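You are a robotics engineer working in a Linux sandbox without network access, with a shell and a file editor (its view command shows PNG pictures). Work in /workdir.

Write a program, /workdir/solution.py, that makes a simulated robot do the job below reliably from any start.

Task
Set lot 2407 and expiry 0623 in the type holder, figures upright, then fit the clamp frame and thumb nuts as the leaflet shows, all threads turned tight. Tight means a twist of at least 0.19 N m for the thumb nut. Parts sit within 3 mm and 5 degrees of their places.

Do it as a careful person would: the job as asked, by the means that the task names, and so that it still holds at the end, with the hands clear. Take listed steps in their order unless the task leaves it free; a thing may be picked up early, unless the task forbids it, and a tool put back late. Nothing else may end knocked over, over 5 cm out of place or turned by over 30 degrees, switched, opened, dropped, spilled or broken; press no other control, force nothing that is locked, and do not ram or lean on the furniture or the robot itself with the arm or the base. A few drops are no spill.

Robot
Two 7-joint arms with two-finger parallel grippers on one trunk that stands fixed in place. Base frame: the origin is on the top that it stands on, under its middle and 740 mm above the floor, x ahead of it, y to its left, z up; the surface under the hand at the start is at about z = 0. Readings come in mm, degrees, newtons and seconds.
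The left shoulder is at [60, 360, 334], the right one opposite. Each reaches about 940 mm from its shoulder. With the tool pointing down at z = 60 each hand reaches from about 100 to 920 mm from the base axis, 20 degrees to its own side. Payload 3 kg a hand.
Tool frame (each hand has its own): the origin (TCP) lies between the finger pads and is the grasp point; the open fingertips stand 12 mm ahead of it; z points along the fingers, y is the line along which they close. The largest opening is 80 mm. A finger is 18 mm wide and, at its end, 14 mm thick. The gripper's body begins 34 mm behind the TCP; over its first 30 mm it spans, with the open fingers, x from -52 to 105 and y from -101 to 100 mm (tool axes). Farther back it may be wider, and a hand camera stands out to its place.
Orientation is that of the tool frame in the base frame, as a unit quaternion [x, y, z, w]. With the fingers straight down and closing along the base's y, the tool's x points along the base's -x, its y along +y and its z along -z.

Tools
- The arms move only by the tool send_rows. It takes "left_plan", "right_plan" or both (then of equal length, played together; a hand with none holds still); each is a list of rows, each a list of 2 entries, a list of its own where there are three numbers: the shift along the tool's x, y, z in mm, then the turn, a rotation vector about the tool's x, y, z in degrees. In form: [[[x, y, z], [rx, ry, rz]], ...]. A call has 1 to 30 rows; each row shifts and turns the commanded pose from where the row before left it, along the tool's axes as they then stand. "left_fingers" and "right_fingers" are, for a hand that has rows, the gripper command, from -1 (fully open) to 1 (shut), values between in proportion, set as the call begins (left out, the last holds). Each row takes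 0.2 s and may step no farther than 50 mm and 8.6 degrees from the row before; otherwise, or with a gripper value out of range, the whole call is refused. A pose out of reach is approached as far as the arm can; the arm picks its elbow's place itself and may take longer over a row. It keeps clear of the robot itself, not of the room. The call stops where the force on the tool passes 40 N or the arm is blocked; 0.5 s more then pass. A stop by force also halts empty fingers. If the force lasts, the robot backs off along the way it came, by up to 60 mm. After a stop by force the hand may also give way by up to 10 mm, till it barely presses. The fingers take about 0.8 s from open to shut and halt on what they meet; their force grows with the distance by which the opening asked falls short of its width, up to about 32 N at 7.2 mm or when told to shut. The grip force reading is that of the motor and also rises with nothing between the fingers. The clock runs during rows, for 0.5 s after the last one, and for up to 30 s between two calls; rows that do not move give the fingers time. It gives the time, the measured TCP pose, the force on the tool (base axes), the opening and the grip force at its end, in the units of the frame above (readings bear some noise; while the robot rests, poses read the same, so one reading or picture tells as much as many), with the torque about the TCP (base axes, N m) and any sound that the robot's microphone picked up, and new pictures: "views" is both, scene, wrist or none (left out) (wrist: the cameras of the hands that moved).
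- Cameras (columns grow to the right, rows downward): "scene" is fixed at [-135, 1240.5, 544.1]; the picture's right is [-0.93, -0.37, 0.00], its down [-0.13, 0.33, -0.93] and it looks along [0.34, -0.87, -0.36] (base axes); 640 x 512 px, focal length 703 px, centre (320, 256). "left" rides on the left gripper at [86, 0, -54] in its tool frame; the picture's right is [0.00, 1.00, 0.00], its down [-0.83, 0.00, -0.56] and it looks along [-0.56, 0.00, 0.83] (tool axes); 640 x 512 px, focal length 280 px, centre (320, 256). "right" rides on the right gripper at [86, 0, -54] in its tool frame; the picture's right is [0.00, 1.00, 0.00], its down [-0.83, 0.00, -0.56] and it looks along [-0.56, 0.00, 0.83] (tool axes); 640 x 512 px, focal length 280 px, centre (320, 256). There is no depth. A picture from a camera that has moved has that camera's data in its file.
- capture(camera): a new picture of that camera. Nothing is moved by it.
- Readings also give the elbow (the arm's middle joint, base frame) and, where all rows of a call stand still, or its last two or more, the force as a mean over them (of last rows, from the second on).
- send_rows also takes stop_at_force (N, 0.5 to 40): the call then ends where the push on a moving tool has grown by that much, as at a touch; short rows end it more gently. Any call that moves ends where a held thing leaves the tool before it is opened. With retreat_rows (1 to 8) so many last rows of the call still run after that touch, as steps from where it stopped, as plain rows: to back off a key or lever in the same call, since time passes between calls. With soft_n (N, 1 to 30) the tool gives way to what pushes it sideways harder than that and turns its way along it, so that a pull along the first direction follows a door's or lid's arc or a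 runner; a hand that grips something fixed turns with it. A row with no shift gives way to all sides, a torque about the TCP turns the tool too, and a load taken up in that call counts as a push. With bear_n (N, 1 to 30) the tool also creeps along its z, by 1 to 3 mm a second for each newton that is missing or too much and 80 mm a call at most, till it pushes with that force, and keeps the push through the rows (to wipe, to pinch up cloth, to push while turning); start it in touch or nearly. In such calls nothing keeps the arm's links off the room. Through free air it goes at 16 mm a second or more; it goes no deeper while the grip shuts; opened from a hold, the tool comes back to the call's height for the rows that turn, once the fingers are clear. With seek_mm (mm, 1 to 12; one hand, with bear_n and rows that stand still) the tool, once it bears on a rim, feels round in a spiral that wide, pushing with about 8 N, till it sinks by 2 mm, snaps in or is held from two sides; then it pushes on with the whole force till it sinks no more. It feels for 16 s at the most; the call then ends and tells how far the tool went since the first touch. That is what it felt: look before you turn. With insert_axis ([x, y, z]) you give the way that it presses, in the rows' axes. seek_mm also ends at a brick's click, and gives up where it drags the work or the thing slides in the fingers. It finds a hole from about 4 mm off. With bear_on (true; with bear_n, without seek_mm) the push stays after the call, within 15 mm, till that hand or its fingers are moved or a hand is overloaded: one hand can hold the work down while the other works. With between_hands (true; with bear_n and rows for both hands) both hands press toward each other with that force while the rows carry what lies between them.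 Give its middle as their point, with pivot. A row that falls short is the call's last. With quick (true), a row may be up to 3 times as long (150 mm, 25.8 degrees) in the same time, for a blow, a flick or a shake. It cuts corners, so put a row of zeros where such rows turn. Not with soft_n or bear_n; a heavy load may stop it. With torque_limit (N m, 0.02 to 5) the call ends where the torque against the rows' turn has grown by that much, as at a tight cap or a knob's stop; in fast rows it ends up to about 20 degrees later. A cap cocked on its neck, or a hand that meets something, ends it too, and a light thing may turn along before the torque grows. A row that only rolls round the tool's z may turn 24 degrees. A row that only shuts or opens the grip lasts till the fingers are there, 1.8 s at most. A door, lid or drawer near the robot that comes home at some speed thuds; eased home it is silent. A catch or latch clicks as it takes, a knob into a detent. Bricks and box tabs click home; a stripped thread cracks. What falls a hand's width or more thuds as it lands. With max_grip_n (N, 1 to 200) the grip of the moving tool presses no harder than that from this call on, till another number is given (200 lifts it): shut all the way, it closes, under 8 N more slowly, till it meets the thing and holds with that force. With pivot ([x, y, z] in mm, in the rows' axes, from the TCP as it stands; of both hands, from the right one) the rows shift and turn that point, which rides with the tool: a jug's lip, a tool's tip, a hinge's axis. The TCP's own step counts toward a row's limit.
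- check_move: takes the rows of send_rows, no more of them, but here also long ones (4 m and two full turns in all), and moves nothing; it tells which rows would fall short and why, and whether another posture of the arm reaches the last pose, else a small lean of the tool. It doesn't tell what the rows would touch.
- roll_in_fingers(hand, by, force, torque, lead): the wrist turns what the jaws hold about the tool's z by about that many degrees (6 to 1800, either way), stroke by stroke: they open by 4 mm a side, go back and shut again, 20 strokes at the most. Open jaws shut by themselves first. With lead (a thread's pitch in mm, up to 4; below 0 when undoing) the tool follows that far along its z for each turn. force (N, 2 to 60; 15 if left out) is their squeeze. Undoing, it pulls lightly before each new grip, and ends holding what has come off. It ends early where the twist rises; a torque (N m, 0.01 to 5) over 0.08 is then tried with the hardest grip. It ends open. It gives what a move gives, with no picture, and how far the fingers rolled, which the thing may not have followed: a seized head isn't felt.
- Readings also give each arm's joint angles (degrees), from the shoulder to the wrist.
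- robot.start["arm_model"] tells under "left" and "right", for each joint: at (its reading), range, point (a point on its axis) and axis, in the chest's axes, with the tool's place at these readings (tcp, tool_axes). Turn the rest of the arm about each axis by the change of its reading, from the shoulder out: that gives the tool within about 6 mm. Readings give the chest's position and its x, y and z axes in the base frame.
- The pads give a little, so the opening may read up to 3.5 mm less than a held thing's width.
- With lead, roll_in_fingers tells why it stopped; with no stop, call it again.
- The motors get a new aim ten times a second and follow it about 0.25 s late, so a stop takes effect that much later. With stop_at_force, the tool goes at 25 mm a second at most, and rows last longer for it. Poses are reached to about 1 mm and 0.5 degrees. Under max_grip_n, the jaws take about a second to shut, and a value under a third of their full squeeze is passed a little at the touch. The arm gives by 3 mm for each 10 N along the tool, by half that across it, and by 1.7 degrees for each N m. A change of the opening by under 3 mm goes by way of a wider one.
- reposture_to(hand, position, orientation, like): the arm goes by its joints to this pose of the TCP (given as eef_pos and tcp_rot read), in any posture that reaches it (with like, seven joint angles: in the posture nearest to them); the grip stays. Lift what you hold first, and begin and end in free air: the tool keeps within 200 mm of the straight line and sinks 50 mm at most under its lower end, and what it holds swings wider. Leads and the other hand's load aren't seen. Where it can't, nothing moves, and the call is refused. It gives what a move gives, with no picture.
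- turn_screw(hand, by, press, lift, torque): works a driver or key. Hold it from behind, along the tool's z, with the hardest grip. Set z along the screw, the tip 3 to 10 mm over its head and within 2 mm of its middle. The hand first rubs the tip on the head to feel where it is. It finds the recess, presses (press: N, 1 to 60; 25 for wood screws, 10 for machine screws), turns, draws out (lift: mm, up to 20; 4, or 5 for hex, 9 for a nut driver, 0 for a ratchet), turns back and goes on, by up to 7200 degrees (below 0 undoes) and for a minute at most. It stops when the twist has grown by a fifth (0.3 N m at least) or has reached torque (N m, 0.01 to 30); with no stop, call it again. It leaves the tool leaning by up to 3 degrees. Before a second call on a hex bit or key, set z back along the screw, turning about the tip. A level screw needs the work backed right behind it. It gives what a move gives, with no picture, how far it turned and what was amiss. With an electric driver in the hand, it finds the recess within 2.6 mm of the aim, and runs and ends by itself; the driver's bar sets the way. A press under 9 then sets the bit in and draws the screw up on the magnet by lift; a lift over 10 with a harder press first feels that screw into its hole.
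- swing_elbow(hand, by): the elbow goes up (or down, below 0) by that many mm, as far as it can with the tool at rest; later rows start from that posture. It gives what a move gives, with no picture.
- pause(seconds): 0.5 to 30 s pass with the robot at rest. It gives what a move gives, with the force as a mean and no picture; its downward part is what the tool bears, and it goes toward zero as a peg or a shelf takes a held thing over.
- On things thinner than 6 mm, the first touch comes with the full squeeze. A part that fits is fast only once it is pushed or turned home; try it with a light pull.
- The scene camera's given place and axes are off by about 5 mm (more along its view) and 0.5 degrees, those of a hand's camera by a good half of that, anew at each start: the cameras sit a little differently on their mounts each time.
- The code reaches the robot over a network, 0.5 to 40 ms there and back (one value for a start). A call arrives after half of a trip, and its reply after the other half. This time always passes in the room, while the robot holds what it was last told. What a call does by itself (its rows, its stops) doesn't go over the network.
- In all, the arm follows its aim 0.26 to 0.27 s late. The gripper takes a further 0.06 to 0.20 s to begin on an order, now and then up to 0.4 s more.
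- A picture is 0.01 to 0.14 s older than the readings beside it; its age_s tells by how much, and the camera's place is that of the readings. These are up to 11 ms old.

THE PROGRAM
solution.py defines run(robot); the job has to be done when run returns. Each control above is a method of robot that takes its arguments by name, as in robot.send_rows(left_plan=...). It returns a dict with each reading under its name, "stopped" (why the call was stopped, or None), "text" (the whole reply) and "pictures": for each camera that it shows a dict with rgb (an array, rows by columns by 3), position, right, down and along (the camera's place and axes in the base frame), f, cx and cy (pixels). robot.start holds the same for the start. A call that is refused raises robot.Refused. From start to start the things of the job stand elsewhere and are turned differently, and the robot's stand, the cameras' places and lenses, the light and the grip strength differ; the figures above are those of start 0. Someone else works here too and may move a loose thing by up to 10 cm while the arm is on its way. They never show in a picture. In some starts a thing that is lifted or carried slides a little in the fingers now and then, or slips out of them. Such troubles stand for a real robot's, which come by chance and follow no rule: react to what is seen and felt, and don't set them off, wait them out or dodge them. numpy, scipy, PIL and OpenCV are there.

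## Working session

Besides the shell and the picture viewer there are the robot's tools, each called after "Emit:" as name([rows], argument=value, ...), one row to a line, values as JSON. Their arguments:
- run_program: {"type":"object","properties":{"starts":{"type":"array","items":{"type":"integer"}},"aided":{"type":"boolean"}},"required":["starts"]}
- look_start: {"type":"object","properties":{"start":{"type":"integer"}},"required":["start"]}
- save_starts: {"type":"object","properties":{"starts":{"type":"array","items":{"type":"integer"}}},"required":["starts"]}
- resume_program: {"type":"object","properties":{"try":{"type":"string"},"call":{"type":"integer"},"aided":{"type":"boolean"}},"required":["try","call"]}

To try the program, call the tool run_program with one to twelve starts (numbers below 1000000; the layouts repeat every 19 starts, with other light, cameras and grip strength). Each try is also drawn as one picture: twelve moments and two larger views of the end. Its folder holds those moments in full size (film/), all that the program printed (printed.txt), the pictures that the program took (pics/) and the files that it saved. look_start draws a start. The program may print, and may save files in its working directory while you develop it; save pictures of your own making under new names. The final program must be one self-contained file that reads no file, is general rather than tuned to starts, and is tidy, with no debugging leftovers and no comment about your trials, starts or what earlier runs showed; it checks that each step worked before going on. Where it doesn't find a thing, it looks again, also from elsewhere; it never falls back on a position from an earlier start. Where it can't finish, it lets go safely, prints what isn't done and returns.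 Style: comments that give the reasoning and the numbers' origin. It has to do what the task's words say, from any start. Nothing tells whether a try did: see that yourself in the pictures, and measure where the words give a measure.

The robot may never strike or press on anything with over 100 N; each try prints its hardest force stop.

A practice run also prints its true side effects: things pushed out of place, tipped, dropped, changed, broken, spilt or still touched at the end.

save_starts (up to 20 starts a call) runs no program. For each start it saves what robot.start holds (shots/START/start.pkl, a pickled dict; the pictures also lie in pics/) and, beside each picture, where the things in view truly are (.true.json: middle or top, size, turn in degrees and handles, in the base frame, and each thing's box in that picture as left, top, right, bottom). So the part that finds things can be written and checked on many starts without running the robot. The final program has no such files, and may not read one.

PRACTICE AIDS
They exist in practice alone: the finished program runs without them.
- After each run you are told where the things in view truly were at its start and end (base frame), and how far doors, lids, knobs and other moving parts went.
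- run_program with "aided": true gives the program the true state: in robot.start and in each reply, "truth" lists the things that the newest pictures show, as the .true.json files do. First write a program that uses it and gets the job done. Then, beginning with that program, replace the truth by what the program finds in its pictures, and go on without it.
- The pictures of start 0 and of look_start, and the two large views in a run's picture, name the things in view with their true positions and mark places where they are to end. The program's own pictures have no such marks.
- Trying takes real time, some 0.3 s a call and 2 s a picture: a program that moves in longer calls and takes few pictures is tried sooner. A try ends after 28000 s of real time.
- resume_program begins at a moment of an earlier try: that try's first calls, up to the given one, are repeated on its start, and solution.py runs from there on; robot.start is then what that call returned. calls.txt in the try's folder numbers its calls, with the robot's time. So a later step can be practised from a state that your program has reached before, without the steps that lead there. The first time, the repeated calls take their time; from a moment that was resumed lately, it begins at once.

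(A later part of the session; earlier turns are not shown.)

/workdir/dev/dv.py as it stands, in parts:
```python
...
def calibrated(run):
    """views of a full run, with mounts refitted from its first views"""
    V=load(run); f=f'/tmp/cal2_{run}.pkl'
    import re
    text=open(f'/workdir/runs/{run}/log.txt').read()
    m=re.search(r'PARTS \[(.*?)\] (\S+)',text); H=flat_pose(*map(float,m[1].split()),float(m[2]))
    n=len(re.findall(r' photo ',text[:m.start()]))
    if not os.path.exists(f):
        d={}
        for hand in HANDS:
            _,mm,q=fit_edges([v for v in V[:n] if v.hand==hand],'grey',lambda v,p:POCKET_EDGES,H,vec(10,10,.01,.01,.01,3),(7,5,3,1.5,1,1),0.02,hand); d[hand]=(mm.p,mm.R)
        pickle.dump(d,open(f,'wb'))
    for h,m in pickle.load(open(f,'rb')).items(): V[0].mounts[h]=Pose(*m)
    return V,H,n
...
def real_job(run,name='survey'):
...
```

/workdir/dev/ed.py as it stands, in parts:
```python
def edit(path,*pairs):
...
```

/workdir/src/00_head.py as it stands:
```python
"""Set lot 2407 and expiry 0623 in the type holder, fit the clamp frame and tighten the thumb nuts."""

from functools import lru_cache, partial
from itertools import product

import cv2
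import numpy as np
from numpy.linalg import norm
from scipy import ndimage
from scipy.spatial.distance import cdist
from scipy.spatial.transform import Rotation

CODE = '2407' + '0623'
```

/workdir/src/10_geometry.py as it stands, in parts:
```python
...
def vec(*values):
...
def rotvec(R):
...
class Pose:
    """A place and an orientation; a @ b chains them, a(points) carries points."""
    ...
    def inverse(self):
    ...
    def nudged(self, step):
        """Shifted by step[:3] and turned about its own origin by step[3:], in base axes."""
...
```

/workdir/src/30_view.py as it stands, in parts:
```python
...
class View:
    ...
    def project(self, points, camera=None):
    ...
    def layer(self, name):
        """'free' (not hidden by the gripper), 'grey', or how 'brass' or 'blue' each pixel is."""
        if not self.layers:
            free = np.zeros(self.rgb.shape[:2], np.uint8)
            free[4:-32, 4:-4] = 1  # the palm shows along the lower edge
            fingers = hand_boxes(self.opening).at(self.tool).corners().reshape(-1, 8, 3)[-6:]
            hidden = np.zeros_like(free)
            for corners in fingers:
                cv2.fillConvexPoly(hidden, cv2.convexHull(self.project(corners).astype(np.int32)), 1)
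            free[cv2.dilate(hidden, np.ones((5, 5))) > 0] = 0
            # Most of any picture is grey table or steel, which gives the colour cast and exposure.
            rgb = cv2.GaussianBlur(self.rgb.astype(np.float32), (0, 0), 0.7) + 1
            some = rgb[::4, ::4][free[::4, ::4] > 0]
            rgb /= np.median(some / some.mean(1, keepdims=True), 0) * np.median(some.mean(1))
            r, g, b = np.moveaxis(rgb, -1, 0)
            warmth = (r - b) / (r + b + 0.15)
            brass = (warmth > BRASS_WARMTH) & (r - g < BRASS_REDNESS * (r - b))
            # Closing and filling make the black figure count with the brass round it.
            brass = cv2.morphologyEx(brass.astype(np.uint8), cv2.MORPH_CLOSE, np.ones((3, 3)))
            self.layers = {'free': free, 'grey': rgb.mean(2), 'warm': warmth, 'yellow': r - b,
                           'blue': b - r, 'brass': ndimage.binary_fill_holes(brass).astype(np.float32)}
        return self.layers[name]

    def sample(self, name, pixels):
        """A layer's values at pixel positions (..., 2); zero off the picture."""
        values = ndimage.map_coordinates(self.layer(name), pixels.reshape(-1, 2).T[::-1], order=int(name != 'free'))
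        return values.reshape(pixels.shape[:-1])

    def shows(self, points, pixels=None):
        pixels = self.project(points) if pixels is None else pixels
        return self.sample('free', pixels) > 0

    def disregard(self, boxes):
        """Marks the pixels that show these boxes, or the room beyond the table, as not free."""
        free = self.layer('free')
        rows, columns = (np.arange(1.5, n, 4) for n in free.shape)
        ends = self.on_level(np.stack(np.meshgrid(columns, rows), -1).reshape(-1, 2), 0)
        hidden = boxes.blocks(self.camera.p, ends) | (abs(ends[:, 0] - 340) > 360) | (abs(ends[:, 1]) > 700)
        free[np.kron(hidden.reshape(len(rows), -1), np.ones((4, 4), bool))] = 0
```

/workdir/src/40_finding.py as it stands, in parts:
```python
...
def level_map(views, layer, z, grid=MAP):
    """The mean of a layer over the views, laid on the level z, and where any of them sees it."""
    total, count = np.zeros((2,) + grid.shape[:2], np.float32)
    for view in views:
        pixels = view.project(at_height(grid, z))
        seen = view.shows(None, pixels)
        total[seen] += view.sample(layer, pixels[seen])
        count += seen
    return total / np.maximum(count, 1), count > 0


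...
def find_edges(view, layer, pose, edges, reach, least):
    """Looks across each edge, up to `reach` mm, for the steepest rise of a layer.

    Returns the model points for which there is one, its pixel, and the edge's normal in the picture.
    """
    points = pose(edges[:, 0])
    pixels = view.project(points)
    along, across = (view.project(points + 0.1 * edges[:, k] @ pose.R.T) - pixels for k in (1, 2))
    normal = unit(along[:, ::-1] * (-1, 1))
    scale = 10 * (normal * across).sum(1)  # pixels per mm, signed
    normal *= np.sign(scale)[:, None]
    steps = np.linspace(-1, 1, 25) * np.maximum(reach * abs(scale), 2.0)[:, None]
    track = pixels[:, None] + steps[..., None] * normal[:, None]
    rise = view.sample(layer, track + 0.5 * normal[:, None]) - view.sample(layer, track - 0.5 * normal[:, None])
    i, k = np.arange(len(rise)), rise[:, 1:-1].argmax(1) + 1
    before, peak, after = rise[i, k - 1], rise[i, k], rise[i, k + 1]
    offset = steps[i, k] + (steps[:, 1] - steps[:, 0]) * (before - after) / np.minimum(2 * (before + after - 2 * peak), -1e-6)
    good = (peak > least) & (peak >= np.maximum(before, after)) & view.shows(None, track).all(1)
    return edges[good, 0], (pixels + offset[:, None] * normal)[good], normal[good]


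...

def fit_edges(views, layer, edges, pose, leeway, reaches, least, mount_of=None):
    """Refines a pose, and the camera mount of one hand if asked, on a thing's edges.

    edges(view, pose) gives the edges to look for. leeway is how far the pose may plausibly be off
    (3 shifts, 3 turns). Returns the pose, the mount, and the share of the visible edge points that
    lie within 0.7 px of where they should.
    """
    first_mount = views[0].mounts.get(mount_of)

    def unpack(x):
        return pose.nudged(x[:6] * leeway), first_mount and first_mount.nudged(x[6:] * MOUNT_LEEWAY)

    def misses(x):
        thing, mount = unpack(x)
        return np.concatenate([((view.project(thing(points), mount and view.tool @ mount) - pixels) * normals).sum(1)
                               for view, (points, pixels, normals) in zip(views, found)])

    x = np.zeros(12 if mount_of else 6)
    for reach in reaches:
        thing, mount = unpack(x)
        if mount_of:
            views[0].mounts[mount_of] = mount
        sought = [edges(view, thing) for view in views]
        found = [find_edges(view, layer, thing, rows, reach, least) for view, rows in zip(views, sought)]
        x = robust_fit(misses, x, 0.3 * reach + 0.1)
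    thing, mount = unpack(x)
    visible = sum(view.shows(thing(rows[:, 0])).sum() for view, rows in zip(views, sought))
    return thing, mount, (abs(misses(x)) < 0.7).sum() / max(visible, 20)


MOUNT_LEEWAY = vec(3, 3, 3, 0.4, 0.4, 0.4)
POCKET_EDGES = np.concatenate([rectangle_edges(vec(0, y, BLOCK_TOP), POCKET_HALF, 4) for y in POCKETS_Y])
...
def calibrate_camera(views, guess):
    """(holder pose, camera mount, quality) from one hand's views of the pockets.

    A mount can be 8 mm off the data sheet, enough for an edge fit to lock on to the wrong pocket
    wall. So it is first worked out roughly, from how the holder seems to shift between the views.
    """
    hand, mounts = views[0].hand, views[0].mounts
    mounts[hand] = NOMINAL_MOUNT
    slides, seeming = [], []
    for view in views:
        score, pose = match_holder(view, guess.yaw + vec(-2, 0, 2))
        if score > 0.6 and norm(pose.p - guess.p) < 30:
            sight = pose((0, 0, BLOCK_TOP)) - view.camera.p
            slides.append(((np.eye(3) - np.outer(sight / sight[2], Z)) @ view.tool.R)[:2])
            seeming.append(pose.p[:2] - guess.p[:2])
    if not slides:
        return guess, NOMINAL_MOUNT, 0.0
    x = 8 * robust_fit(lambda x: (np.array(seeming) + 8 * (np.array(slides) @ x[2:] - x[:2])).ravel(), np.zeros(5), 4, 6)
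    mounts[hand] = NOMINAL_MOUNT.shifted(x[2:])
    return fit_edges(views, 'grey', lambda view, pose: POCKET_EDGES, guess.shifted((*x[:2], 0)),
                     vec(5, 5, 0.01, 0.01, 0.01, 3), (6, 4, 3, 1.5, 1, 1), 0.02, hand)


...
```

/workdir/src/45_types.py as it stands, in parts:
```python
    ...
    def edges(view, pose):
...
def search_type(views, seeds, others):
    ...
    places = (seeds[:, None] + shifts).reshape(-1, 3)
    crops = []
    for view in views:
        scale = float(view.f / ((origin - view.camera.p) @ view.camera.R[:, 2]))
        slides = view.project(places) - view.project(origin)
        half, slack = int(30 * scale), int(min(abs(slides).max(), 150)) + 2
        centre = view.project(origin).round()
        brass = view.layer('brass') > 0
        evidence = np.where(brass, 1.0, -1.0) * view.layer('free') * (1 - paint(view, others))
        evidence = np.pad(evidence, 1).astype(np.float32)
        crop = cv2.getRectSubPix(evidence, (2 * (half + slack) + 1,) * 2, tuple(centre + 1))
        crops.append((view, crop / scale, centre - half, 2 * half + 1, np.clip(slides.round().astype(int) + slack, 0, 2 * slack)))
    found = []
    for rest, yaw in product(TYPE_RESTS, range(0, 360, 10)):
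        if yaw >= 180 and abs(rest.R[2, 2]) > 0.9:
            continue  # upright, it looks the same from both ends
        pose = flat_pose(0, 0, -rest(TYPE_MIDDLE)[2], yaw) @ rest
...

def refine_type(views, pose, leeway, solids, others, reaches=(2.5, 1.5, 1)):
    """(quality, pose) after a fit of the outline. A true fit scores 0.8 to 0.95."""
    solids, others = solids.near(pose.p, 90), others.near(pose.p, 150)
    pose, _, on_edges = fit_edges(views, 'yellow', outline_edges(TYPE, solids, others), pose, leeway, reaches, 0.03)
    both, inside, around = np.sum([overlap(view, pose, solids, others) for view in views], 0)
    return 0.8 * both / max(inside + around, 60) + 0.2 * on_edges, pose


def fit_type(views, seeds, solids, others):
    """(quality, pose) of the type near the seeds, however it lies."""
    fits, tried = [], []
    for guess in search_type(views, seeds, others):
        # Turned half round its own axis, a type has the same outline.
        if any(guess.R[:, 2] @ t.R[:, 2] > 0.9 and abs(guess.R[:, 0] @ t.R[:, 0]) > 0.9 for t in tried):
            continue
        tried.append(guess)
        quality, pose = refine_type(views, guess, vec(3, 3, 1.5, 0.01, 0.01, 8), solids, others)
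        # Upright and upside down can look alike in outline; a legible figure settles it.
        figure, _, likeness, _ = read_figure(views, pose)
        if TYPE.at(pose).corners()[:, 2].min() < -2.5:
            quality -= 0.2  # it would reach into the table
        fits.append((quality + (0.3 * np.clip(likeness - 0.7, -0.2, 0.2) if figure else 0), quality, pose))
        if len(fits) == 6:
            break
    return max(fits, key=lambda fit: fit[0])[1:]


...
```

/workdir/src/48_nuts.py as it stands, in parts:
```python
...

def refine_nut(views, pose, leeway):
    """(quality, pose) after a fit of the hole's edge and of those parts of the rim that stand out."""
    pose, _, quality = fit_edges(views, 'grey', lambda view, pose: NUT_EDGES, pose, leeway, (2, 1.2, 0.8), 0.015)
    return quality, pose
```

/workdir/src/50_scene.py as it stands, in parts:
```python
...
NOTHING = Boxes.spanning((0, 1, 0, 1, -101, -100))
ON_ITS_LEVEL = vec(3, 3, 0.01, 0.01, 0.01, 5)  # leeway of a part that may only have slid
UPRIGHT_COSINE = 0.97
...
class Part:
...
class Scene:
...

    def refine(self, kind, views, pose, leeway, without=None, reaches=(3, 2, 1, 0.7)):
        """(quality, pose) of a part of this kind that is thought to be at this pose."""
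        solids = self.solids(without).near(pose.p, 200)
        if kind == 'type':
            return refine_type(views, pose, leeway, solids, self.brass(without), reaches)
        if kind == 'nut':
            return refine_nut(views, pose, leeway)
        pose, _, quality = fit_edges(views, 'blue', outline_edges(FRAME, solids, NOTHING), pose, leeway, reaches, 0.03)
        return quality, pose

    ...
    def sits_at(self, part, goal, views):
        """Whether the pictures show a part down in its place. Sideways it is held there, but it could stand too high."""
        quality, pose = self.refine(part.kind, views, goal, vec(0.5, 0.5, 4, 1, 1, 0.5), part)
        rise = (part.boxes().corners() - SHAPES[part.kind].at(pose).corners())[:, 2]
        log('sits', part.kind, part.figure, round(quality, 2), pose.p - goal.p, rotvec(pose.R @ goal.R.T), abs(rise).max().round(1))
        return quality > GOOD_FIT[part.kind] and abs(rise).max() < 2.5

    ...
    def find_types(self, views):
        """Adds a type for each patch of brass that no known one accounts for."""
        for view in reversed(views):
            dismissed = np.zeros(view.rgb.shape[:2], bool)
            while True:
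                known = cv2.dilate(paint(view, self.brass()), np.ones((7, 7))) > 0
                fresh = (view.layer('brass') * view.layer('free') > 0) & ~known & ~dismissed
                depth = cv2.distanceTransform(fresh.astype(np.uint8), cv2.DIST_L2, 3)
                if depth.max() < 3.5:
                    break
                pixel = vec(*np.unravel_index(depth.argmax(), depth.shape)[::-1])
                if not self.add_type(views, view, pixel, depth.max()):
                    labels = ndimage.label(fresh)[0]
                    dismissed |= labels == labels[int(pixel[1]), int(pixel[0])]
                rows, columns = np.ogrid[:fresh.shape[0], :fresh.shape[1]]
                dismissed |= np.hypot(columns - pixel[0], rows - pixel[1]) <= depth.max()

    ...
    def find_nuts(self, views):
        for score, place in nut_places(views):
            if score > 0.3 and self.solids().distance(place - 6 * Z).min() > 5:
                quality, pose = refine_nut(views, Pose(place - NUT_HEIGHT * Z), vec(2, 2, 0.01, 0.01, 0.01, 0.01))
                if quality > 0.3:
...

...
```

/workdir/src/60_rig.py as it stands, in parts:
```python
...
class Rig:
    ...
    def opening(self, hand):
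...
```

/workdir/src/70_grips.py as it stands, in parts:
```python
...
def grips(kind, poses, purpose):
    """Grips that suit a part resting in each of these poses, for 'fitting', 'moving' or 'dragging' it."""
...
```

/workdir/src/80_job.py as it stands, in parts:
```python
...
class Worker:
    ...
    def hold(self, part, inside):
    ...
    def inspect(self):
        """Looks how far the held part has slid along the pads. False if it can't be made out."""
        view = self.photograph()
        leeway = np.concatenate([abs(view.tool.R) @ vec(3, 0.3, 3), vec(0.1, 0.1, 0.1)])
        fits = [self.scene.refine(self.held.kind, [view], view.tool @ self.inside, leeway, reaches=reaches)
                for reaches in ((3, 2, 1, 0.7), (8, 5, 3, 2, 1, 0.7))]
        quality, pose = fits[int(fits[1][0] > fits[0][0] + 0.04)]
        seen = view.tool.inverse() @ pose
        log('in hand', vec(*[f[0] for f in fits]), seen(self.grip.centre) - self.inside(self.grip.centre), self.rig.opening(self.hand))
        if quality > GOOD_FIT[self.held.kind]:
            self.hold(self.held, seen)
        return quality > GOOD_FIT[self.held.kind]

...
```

View /tmp/o.png

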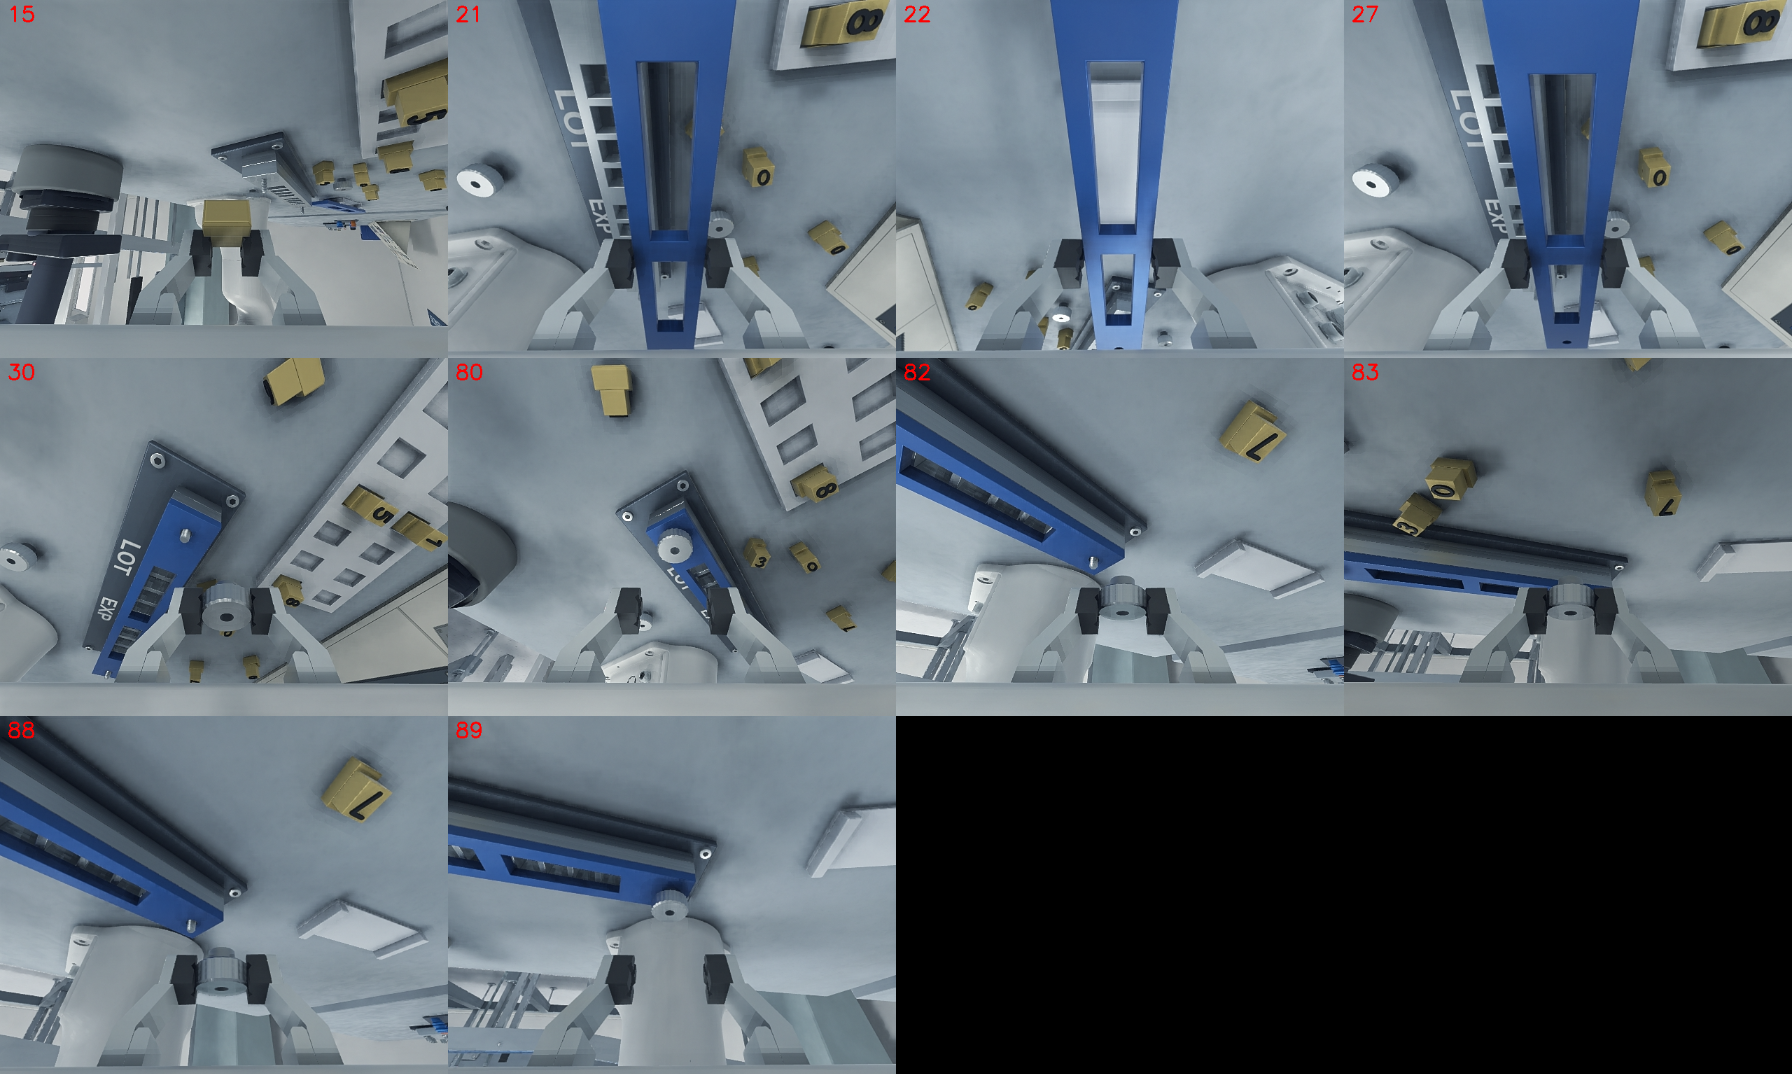

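```bash
cd /workdir; cat > /tmp/e1.py <<'E'
import sys; sys.path.insert(0,'/workdir/dev')
from ed import edit
edit('30_view.py',
("""'free' (not hidden by the gripper), 'grey', or how 'brass' or 'blue' each pixel is.""","""'free' (not hidden by the gripper), 'table' (worth searching), 'grey', or how strong a colour is."""),
("{'free': free, 'grey'","{'free': free, 'table': free.copy(), 'grey'"),
("""        values = ndimage.map_coordinates(self.layer(name), pixels.reshape(-1, 2).T[::-1], order=int(name != 'free'))
        return values.reshape(pixels.shape[:-1])

    def shows(self, points, pixels=None):
        pixels = self.project(points) if pixels is None else pixels
        return self.sample('free', pixels) > 0
""","""        layer = self.layer(name)
        values = ndimage.map_coordinates(layer, pixels.reshape(-1, 2).T[::-1], order=int(layer.dtype != np.uint8))
        return values.reshape(pixels.shape[:-1])

    def shows(self, points):
        return self.sample('free', self.project(points)) > 0
"""),
("""as not free.\"\"\"
        free = self.layer('free')
        rows, columns = (np.arange(1.5, n, 4) for n in free.shape)""","""as not worth searching.\"\"\"
        table = self.layer('table')
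        rows, columns = (np.arange(1.5, n, 4) for n in table.shape)"""),
("        free[np.kron(","        table[np.kron("))
edit('40_finding.py',
("seen = view.shows(None, pixels)","seen = view.sample('table', pixels) > 0"),
("view.shows(None, track).all(1)","view.sample('free', track).all(1)"),
("""def fit_edges(views,""","""def leeway(shifts, turns, axes=np.eye(3)):
    \"\"\"How far a pose may plausibly be off, along and about three axes.\"\"\"
    return block_diag(axes * shifts, axes * turns)


def fit_edges(views,"""),
("def fit_edges(views, layer, edges, pose, leeway, reaches","def fit_edges(views, layer, edges, pose, freedom, reaches"),
("""edges(view, pose) gives the edges to look for. leeway is how far the pose may plausibly be off
    (3 shifts, 3 turns). Returns the pose, the mount, and the share of the visible edge points that
    lie within 0.7 px of where they should.""","""edges(view, pose) gives the edges to look for, freedom the pose's leeway. Returns the pose, the
    mount, and the share of the visible edge points that lie within 0.7 px of where they should."""),
("pose.nudged(x[:6] * leeway), first_mount and first_mount.nudged(x[6:] * MOUNT_LEEWAY)","pose.nudged(freedom @ x[:6]), first_mount and first_mount.nudged(MOUNT_LEEWAY @ x[6:])"),
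("MOUNT_LEEWAY = vec(3, 3, 3, 0.4, 0.4, 0.4)","MOUNT_LEEWAY = leeway(3, 0.4)"),
("vec(5, 5, 0.01, 0.01, 0.01, 3)","leeway((5, 5, 0), (0, 0, 3))"))
edit('00_head.py',("from scipy.spatial.distance","from scipy.linalg import block_diag\nfrom scipy.spatial.distance"))
edit('45_types.py',
("* view.layer('free') * (1 - paint","* view.layer('table') * (1 - paint"),
("def refine_type(views, pose, leeway,","def refine_type(views, pose, freedom,"),
("pose, leeway, reaches, 0.03)","pose, freedom, reaches, 0.03)"),
("vec(3, 3, 1.5, 0.01, 0.01, 8)","leeway((3, 3, 1.5), (0, 0, 8))"))
edit('48_nuts.py',("def refine_nut(views, pose, leeway)","def refine_nut(views, pose, freedom)"),("pose, leeway, (2","pose, freedom, (2"))
edit('50_scene.py',
("ON_ITS_LEVEL = vec(3, 3, 0.01, 0.01, 0.01, 5)  # leeway of a part that may only have slid","ON_ITS_LEVEL = leeway((3, 3, 0), (0, 0, 5))  # of a part that may only have slid"),
("def refine(self, kind, views, pose, leeway,","def refine(self, kind, views, pose, freedom,"),
("refine_type(views, pose, leeway,","refine_type(views, pose, freedom,"),
("refine_nut(views, pose, leeway)","refine_nut(views, pose, freedom)"),
("pose, leeway, reaches, 0.03)","pose, freedom, reaches, 0.03)"),
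("vec(0.5, 0.5, 4, 1, 1, 0.5)","leeway((0.5, 0.5, 4), (1, 1, 0.5))"),
("view.layer('brass') * view.layer('free') > 0","view.layer('brass') * view.layer('table') > 0"),
("vec(2, 2, 0.01, 0.01, 0.01, 0.01)","leeway((2, 2, 0), 0)"))
edit('80_job.py',
("""        leeway = np.concatenate([abs(view.tool.R) @ vec(3, 0.3, 3), vec(0.1, 0.1, 0.1)])
        fits = [self.scene.refine(self.held.kind, [view], view.tool @ self.inside, leeway, reaches=reaches)
                for reaches in ((3, 2, 1, 0.7), (8, 5, 3, 2, 1, 0.7))]
        quality, pose = fits[int(fits[1][0] > fits[0][0] + 0.04)]
""","""        fits = [self.scene.refine(self.held.kind, [view], view.tool @ self.inside,
                                  leeway((3, 0.3, 3), (0.1, swivel, 0.1), view.tool.R), reaches=reaches + (3, 2, 1, 0.7))
                for swivel, reaches in ((0.1, ()), (0.1, (8, 5)), (4, (8, 5)))]
        # A bolder fit has to be plainly better.
        quality, pose = max(fits, key=lambda fit: fit[0] - 0.04 * fits.index(fit))
"""),
("self.inside(self.grip.centre), self.rig.opening(self.hand))","self.inside(self.grip.centre), rotvec(seen.R @ self.inside.R.T), self.rig.opening(self.hand))"),
("Looks how far the held part has slid along the pads.","Looks how far the held part has slid or swivelled between the pads."))
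edit('/workdir/dev/dv.py',("vec(10,10,.01,.01,.01,3)","leeway((10,10,0),(0,0,3))"))
E
python /tmp/e1.py; grep -n "leeway" src/*.py | cut -c1-150
cat > /tmp/v.py <<'E'
import sys; sys.path.insert(0,'/workdir/dev')
from dv import *
V,H,n=calibrated('029_start63'); job=real_job('026_start63'); P=Pose((0,0,0))
log=print
import dv; dv.log=print
for k,kind,lean in ((21,'frame',0),(22,'frame',0),(27,'frame',0),(30,'nut',0),(82,'nut',-15),(83,'nut',-15),(88,'nut',-15)):
    g=[g for g in grips(kind,[P,P],'fitting') if abs(np.degrees(np.arcsin(g.tool.R[2,0]))-lean)<1][0]
    job.rig.active='left'; job.grip=g; job.hold(Part(kind,P),g.tool.inverse()); job.photograph=lambda: V[k]; print(k,end=' '); job.inspect()
job.scene.sits_at(Part('nut',H@Pose((0,-118,40))),H@Pose((0,-118,40)),[V[89]])
E
python /tmp/v.py
```

```text
src/40_finding.py:97:def leeway(shifts, turns, axes=np.eye(3)):
src/40_finding.py:105:    edges(view, pose) gives the edges to look for, freedom the pose's leeway. Returns the pose, the
src/40_finding.py:131:MOUNT_LEEWAY = leeway(3, 0.4)
src/40_finding.py:164:                     leeway((5, 5, 0), (0, 0, 3)), (6, 4, 3, 1.5, 1, 1), 0.02, hand)
src/45_types.py:110:        quality, pose = refine_type(views, guess, leeway((3, 3, 1.5), (0, 0, 8)), solids, others)
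src/50_scene.py:6:ON_ITS_LEVEL = leeway((3, 3, 0), (0, 0, 5))  # of a part that may only have slid
src/50_scene.py:128:        quality, pose = self.refine(part.kind, views, goal, leeway((0.5, 0.5, 4), (1, 1, 0.5)), part)
src/50_scene.py:219:                quality, pose = refine_nut(views, Pose(place - NUT_HEIGHT * Z), leeway((2, 2, 0), 0))
src/80_job.py:279:                                  leeway((3, 0.3, 3), (0.1, swivel, 0.1), view.tool.R), reaches=reaches + (3, 2, 1, 0.7))
21 in hand [0.3  0.28 0.42] [ 2.64 -0.03  0.63] [-0.   -4.98  0.06] 80.0
22 in hand [0.28 0.33 0.49] [ 2.4  -0.1   5.01] [-0.   -5.5   0.05] 80.0
27 in hand [0.57 0.57 0.57] [ 0.18 -0.17  0.5 ] [ 0.   -0.01  0.02] 80.0
30 in hand [0.85 0.85 0.82] [ 1.38 -0.02  0.02] [ 0. -0. -0.] 80.0
82 in hand [0.2 0.2 0.2] [0.56 0.03 0.17] [ 0. -0. -0.] 80.0
83 in hand [0.2 0.2 0.2] [ 0.35 -0.    0.28] [ 0. -0. -0.] 80.0
88 in hand [0.75 0.75 0.75] [-0.09 -0.11 -0.19] [-0. -0.  0.] 80.0
sits nut None 0.69 [ 0.    0.03 -0.04] [ 0.   -0.12 -0.  ] 0.1
```

```bash
cd /workdir && wc -l src/*.py dev/*.py && cat build.sh && cat src/00_head.py src/10_geometry.py src/20_arms.py
```

```text
    15 src/00_head.py
   166 src/10_geometry.py
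   142 src/20_arms.py
    79 src/30_view.py
    48 src/35_parts.py
   170 src/40_finding.py
   170 src/45_types.py
    41 src/48_nuts.py
   250 src/50_scene.py
   308 src/60_rig.py
    90 src/70_grips.py
   386 src/80_job.py
   291 src/90_steps.py
    29 dev/calib.py
    21 dev/cmp.py
   286 dev/core.py
    37 dev/debug.py
    65 dev/dv.py
    10 dev/ed.py
    12 dev/exp1.py
    16 dev/exp2.py
    60 dev/exp3.py
    48 dev/fit_holder.py
    15 dev/full.py
    50 dev/gather.py
    26 dev/layouts.py
    40 dev/lib0.py
    41 dev/meas.py
    11 dev/mont.py
    24 dev/probe.py
     8 dev/survey.py
    18 dev/vis0.py
  2973 total
#!/bin/bash
cd /workdir; if [ -n "$1" ]; then cat src/*.py dev/debug.py dev/$1.py > solution.py; else cat src/*.py > solution.py; fi; python -c "compile(open('solution.py').read(),'s','exec')"
"""Set lot 2407 and expiry 0623 in the type holder, fit the clamp frame and tighten the thumb nuts."""

from functools import lru_cache, partial
from itertools import product

import cv2
import numpy as np
from numpy.linalg import norm
from scipy import ndimage
from scipy.linalg import block_diag
from scipy.spatial.distance import cdist
from scipy.spatial.transform import Rotation

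CODE = '2407' + '0623'

# ---------------------------------------------------------------------------
# Geometry. Millimetres and degrees, in the base frame unless said otherwise.
# ---------------------------------------------------------------------------

X, Y, Z = np.eye(3)


def vec(*values):
    return np.array(values, float)


def rot(axis, degrees):
    """Rotation matrices about a coordinate axis (0, 1, 2); takes arrays of angles."""
    a = np.radians(np.asarray(degrees, float))
    i, j, k = axis, (axis + 1) % 3, (axis + 2) % 3
    R = np.zeros(a.shape + (3, 3))
    R[..., i, i] = 1
    R[..., j, j] = R[..., k, k] = np.cos(a)
    R[..., k, j] = np.sin(a)
    R[..., j, k] = -np.sin(a)
    return R


def turn(rotvec):
    return Rotation.from_rotvec(rotvec, degrees=True).as_matrix()


def rotvec(R):
    return Rotation.from_matrix(R).as_rotvec(degrees=True)


def apply(R, v):
    return (R @ np.asarray(v, float)[..., None])[..., 0]


def flip(R):
    return np.swapaxes(R, -1, -2)


def wrap(degrees):
    return (degrees + 180) % 360 - 180


def unit(v):
    return v / np.maximum(norm(v, axis=-1, keepdims=True), 1e-9)


def heading(v):
    return np.degrees(np.arctan2(v[1], v[0]))


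def angle_between(a, b):
    return np.degrees(np.arccos(np.clip(unit(a) @ unit(b), -1, 1)))


def down(yaw, lean=0):
    """Tool pointing down. Yaw 0 closes along the base's y; a positive lean lifts the camera."""
    return rot(2, yaw) @ np.diag([-1.0, 1.0, -1.0]) @ rot(1, lean)


class Pose:
    """A place and an orientation; a @ b chains them, a(points) carries points."""

    def __init__(self, p, R=None):
        self.p = np.array(p, float)
        self.R = np.eye(3) if R is None else np.array(R, float)

    def __matmul__(self, other):
        return Pose(self(other.p), self.R @ other.R)

    def __call__(self, points):
        return np.asarray(points, float) @ self.R.T + self.p

    def inverse(self):
        return Pose(-self.R.T @ self.p, self.R.T)

    def shifted(self, by):
        return Pose(self.p + by, self.R)

    def nudged(self, step):
        """Shifted by step[:3] and turned about its own origin by step[3:], in base axes."""
        return Pose(self.p + step[:3], turn(step[3:]) @ self.R)

    def is_near(self, other, distance, degrees):
        return norm(self.p - other.p) < distance and norm(rotvec(other.R.T @ self.R)) < degrees

    @property
    def yaw(self):
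        return heading(self.R[:, 0])


def flat_pose(x, y, z, yaw):
    return Pose((x, y, z), rot(2, yaw))


class Boxes:
    """A set of oriented boxes: centres c, axes R and half sizes h."""

    def __init__(self, c, R, h):
        self.c, self.R, self.h = c, R, h

    @staticmethod
    def spanning(*spans):
        """From rows of (x0, x1, y0, y1, z0, z1)."""
        s = np.array(spans, float).reshape(-1, 3, 2)
        return Boxes(s.mean(2), np.tile(np.eye(3), (len(s), 1, 1)), abs(s[..., 1] - s[..., 0]) / 2)

    @staticmethod
    def join(sets):
        return Boxes(*(np.concatenate([getattr(b, k) for b in sets]) for k in 'cRh'))

    def at(self, pose):
        return Boxes(pose(self.c), pose.R @ self.R, self.h)

    def corners(self):
        signs = np.array(list(product((-1, 1), repeat=3)))
        return (self.c[:, None] + (signs * self.h[:, None]) @ flip(self.R)).reshape(-1, 3)

    def distance(self, points):
        """Signed distance of points (..., 3) to each box: (..., boxes)."""
        d = abs(np.einsum('...bi,bij->...bj', points[..., None, :] - self.c, self.R)) - self.h
        return norm(np.maximum(d, 0), axis=-1) + np.minimum(d.max(-1), 0)

    def gap(self, p, R, other, reach=40.0):
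        """Least gap, up to reach, between `other` and these boxes carried to each of n poses.

        The widest of the 15 separating axes of two boxes never overstates their distance.
        """
        c = p[:, None] + self.c @ flip(R)
        n, a, b = np.nonzero(other.distance(c) - norm(self.h, axis=1)[:, None] < reach)
        A, B = flip(R[n] @ self.R[a]), flip(other.R[b])
        axes = np.concatenate([A, B, np.cross(A[:, :, None], B[:, None]).reshape(-1, 9, 3)], 1)
        length = norm(axes, axis=-1)
        apart = (abs(apply(axes, c[n, a] - other.c[b])) - apply(abs(axes @ flip(A)), self.h[a])
                 - apply(abs(axes @ flip(B)), other.h[b]))
        apart = np.where(length > 1e-3, apart / np.maximum(length, 1e-3), -np.inf)
        least = np.full(len(p), reach)
        np.minimum.at(least, n, apart.max(1, initial=-np.inf))
        return least

    def only(self, keep):
        return Boxes(self.c[keep], self.R[keep], self.h[keep])

    def near(self, point, reach):
        return self.only(self.distance(point) < reach)

    def above(self, z):
        return self.only(self.c[:, 2] + (abs(self.R[:, 2]) * self.h).sum(1) > z)

    def grown(self, by):
        return Boxes(self.c, self.R, self.h + by)

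    def depth(self, start, directions):
        """How many times its direction each ray from one point goes before it meets a box."""
        o = np.einsum('bi,bij->bj', start - self.c, self.R)
        d = np.einsum('ni,bij->nbj', directions, self.R)
        d = np.where(abs(d) < 1e-9, 1e-9, d)
        t0, t1 = (-self.h - o) / d, (self.h - o) / d
        enter, leave = np.minimum(t0, t1).max(-1), np.maximum(t0, t1).min(-1)
        return np.where((enter < leave) & (leave > 0), enter, np.inf).min(1, initial=np.inf)

    def blocks(self, start, ends):
        """Whether the sight lines from one point to each of `ends` pass through any box."""
        return self.depth(start, ends - start) < 1


# ---------------------------------------------------------------------------
# The arms: kinematics and what they take up.
# ---------------------------------------------------------------------------

HANDS = ('left', 'right')
SIDE = {'left': 1.0, 'right': -1.0}

# Link lengths and joint ranges are those of robot.start["arm_model"]. They are written for the
# right arm; in its joint readings the left arm is the mirror image.
SHOULDER = vec(60, -360, 334)
UPPER_ARM, FOREARM, WRIST_TO_TCP = vec(82.5, 0, 316), vec(-82.5, 0, 384), vec(-88, 0, 207)
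JOINT_LOW = vec(-164, -99, -164, 6, -164, -33, -209)
JOINT_HIGH = vec(164, 99, 164, 174, 164, 179, 119)
# Leaning back with the hand 600 mm up, an idle arm leaves the whole table to the other one.
PARKED = vec(20, -42, 0, 118, 0, 84, 20)
RAISED = vec(30, -27, 0, 147, 0, 60, 30)  # pointing down from 330 mm over the table

FINGERTIP = 12.0  # the fingertips stand this far ahead of the TCP
FINGER_HALF_WIDTH = 9.0
OPEN = 80.0

# The camera mast between the arms, as balls (centre, radius). These and the balls round the links
# are sized by where check_move halts, which is 30 mm short of the robot's own body.
MAST = [((-10, 0, 30), 32), ((-20, 0, 70), 28)] + [((-62, 0, z), 24) for z in range(110, 1100, 40)]
SELF_GAP, SELF_GAP_SURE, SELF_GAP_EASY = 26.0, 36.0, 55.0  # between the first two, it may halt


def mirror(hand):
    return np.diag([1.0, -SIDE[hand], 1.0])


def hand_boxes(opening):
    """The gripper in its tool frame: the data sheet's spans, split up where the hand is hollow."""
    spans = [(-32, 32, -101, 101, -100, -34),  # palm
             (-52, -32, -101, 101, -70, -41),  # its back
             (72, 88, -18, 18, -80, -46),  # camera, in two steps as it sits aslant
             (72, 105, -18, 18, -80, -55),
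             (32, 80, -12, 12, -100, -58),  # camera stalk
             (-46, 46, -46, 46, -150, -100)]  # flange
    for s in (-1, 1):
        inner = s * opening / 2
        spans += [(-9, 9, inner, inner + 14 * s, -2, FINGERTIP),
                  (-10, 10, inner, inner + 20 * s, -16, -2),
                  (-11, 11, inner, inner + 27 * s, -34, -16)]
    return Boxes.spanning(*spans)


# Balls round the links: (link, centre in that link's frame, radius), from the base to the gripper.
LINK_BALLS = ([(0, (0, 0, -284), 79), (0, (-80, 0, -290), 85)]
              + [(0, (0, 0, z), 69) for z in (-234, -190, -140, -90)]
              + [(1, (0, y, 0), 68) for y in (-65, 0, 65)]
              + [(2, c, 64) for c in ((0, 0, 110), (0, 0, 190), (30, 0, 270))]
              + [(3, (0, y, 0), 62) for y in (-55, 55)]
              + [(3, (-82.5, 0, z), 62) for z in (90, 160)]
              + [(4, (0, 0, -140), 68), (4, (0, 0, -70), 72), (4, (0, 0, 0), 72)]
              + [(4, (0, 70, -80), 42), (4, (0, 82, 0), 44)]  # the wrist is held from one side
              + [(5, (-88, 0, -10), 46), (5, (-88, 0, 50), 55)]
              + [(6, (-9, 0, -60), 44), (6, (0, -75, -61), 31), (6, (0, 75, -61), 31),
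                 (6, (90, 0, -62), 21), (6, (0, 0, -20), 26)])
BALL_LINKS, BALL_CENTRES, BALL_RADII = (np.array(column) for column in zip(*LINK_BALLS))


def forward(hand, q):
    """TCP places, tool orientations and link ball centres for joint readings (..., 7)."""
    R1 = rot(2, q[..., 0])
    R2 = R1 @ rot(1, q[..., 1]) @ rot(2, q[..., 2])
    elbow = SHOULDER + apply(R2, UPPER_ARM)
    R3 = R2 @ rot(1, q[..., 3])
    wrist = elbow + apply(R3, FOREARM)
    R4 = R3 @ rot(2, q[..., 4])
    R5 = R4 @ rot(1, q[..., 5])
    tcp, R6 = wrist + apply(R5, WRIST_TO_TCP), R5 @ rot(2, q[..., 6])
    links = [(SHOULDER, np.broadcast_to(np.eye(3), R1.shape)), (SHOULDER, R1), (SHOULDER, R2),
             (elbow, R3), (wrist, R4), (wrist, R5), (tcp, R6)]
    M = mirror(hand)  # the links themselves are alike on both arms, so they are mirrored twice
    balls = np.stack([links[k][0] + apply(links[k][1], M @ c) for k, c, _ in LINK_BALLS], -2)
    return tcp @ M, M @ R6 @ M, balls @ M


def postures(hand, pose):
    """The joint readings that reach a tool pose, in closed form for every 2 degrees of joint 7."""
    M = mirror(hand)
    j7 = np.arange(JOINT_LOW[6] + 2, JOINT_HIGH[6] - 1, 2)
    R5 = M @ pose.R @ M @ rot(2, -j7)
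    reach = M @ pose.p - apply(R5, WRIST_TO_TCP) - SHOULDER
    # The distance from shoulder to wrist fixes the elbow's bend.
    cosine = ((reach ** 2).sum(1) - UPPER_ARM @ UPPER_ARM - FOREARM @ FOREARM) / (2 * norm(UPPER_ARM) * norm(FOREARM))
    j4 = np.degrees(np.arccos(np.clip(cosine, -1, 1))) + angle_between(UPPER_ARM, FOREARM)
    # The same line, seen from the forearm and from the wrist, fixes joints 5 and 6.
    seen3, seen5 = apply(rot(1, -j4), UPPER_ARM) + FOREARM, apply(flip(R5), reach)
    ratio = seen3[:, 2] / np.hypot(seen5[:, 0], seen5[:, 2])
    found = []
    for branch in (-1, 1):
        j6 = wrap(np.degrees(branch * np.arccos(np.clip(ratio, -1, 1)) - np.arctan2(seen5[:, 0], seen5[:, 2])))
        j5 = wrap(heading(seen3.T) - heading(apply(rot(1, j6), seen5).T))
        R2 = R5 @ rot(1, -j6) @ rot(2, -j5) @ rot(1, -j4)
        for s in (-1, 1):
            j1, j3 = heading(s * R2[:, :2, 2].T), heading((-s * R2[:, 2, 0], s * R2[:, 2, 1]))
            j2 = s * np.degrees(np.arccos(np.clip(R2[:, 2, 2], -1, 1)))
            found.append(np.stack([j1, j2, j3, j4, j5, j6, j7], 1)[(abs(cosine) < 1) & (abs(ratio) < 1)])
    q = np.concatenate(found)
    return q[((q > JOINT_LOW + 2) & (q < JOINT_HIGH - 2)).all(1)]


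def strain(q):
    """How awkward postures are: near a joint's end, nearly stretched, or swung far round."""
    room = np.minimum(q - JOINT_LOW, JOINT_HIGH - q) / vec(25, 25, 25, 10, 25, 20, 20)
    return (3 * (np.maximum(1 - room, 0) ** 2).sum(-1) + (np.maximum(55 - q[..., 3], 0) / 15) ** 2
            + 0.5 * ((q[..., [0, 2, 4]] / 100) ** 2).sum(-1))


def self_gap(hand, q, other_q):
    """Least gap of an arm, in n postures, to its own lower links, the mast and the other arm."""
    balls = forward(hand, q)[2]
    fixed = np.vstack([forward(other_hand(hand), other_q)[2], [c for c, _ in MAST]])
    fixed_radii = np.concatenate([BALL_RADII, [r for _, r in MAST]])
    moving, wrist, lower = BALL_LINKS >= 2, BALL_LINKS >= 4, BALL_LINKS <= 2
    to_others = (cdist(balls[:, moving].reshape(-1, 3), fixed) - fixed_radii).min(1).reshape(len(q), -1) - BALL_RADII[moving]
    to_itself = norm(balls[:, wrist, None] - balls[:, None, lower], axis=-1) - BALL_RADII[wrist, None] - BALL_RADII[lower]
    return np.minimum(to_others.min(1), to_itself.min((1, 2)))


def foot_gap(pose):
    """Least gap of a gripper to the arms' fixed feet; a quick first test of a tool pose."""
    gripper, foot = BALL_LINKS == 6, BALL_LINKS == 0
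    balls = pose(BALL_CENTRES[gripper])
    balls[:, 1] = -abs(balls[:, 1])
    return (norm(balls[:, None] - SHOULDER - BALL_CENTRES[foot], axis=-1) - BALL_RADII[gripper, None] - BALL_RADII[foot]).min()


def link_gap(hand, q, room):
    """Least gap, up to 50 mm, of an arm's moving links without the gripper to the things in the room."""
    arm = (BALL_LINKS >= 2) & (BALL_LINKS <= 5)
    balls = forward(hand, q)[2][:, arm]
    near = room.above((balls[..., 2] - BALL_RADII[arm]).min() - 50)
    return (near.distance(balls) - BALL_RADII[arm, None]).min((1, 2), initial=50)


def other_hand(hand):
    return 'left' if hand == 'right' else 'right'
```

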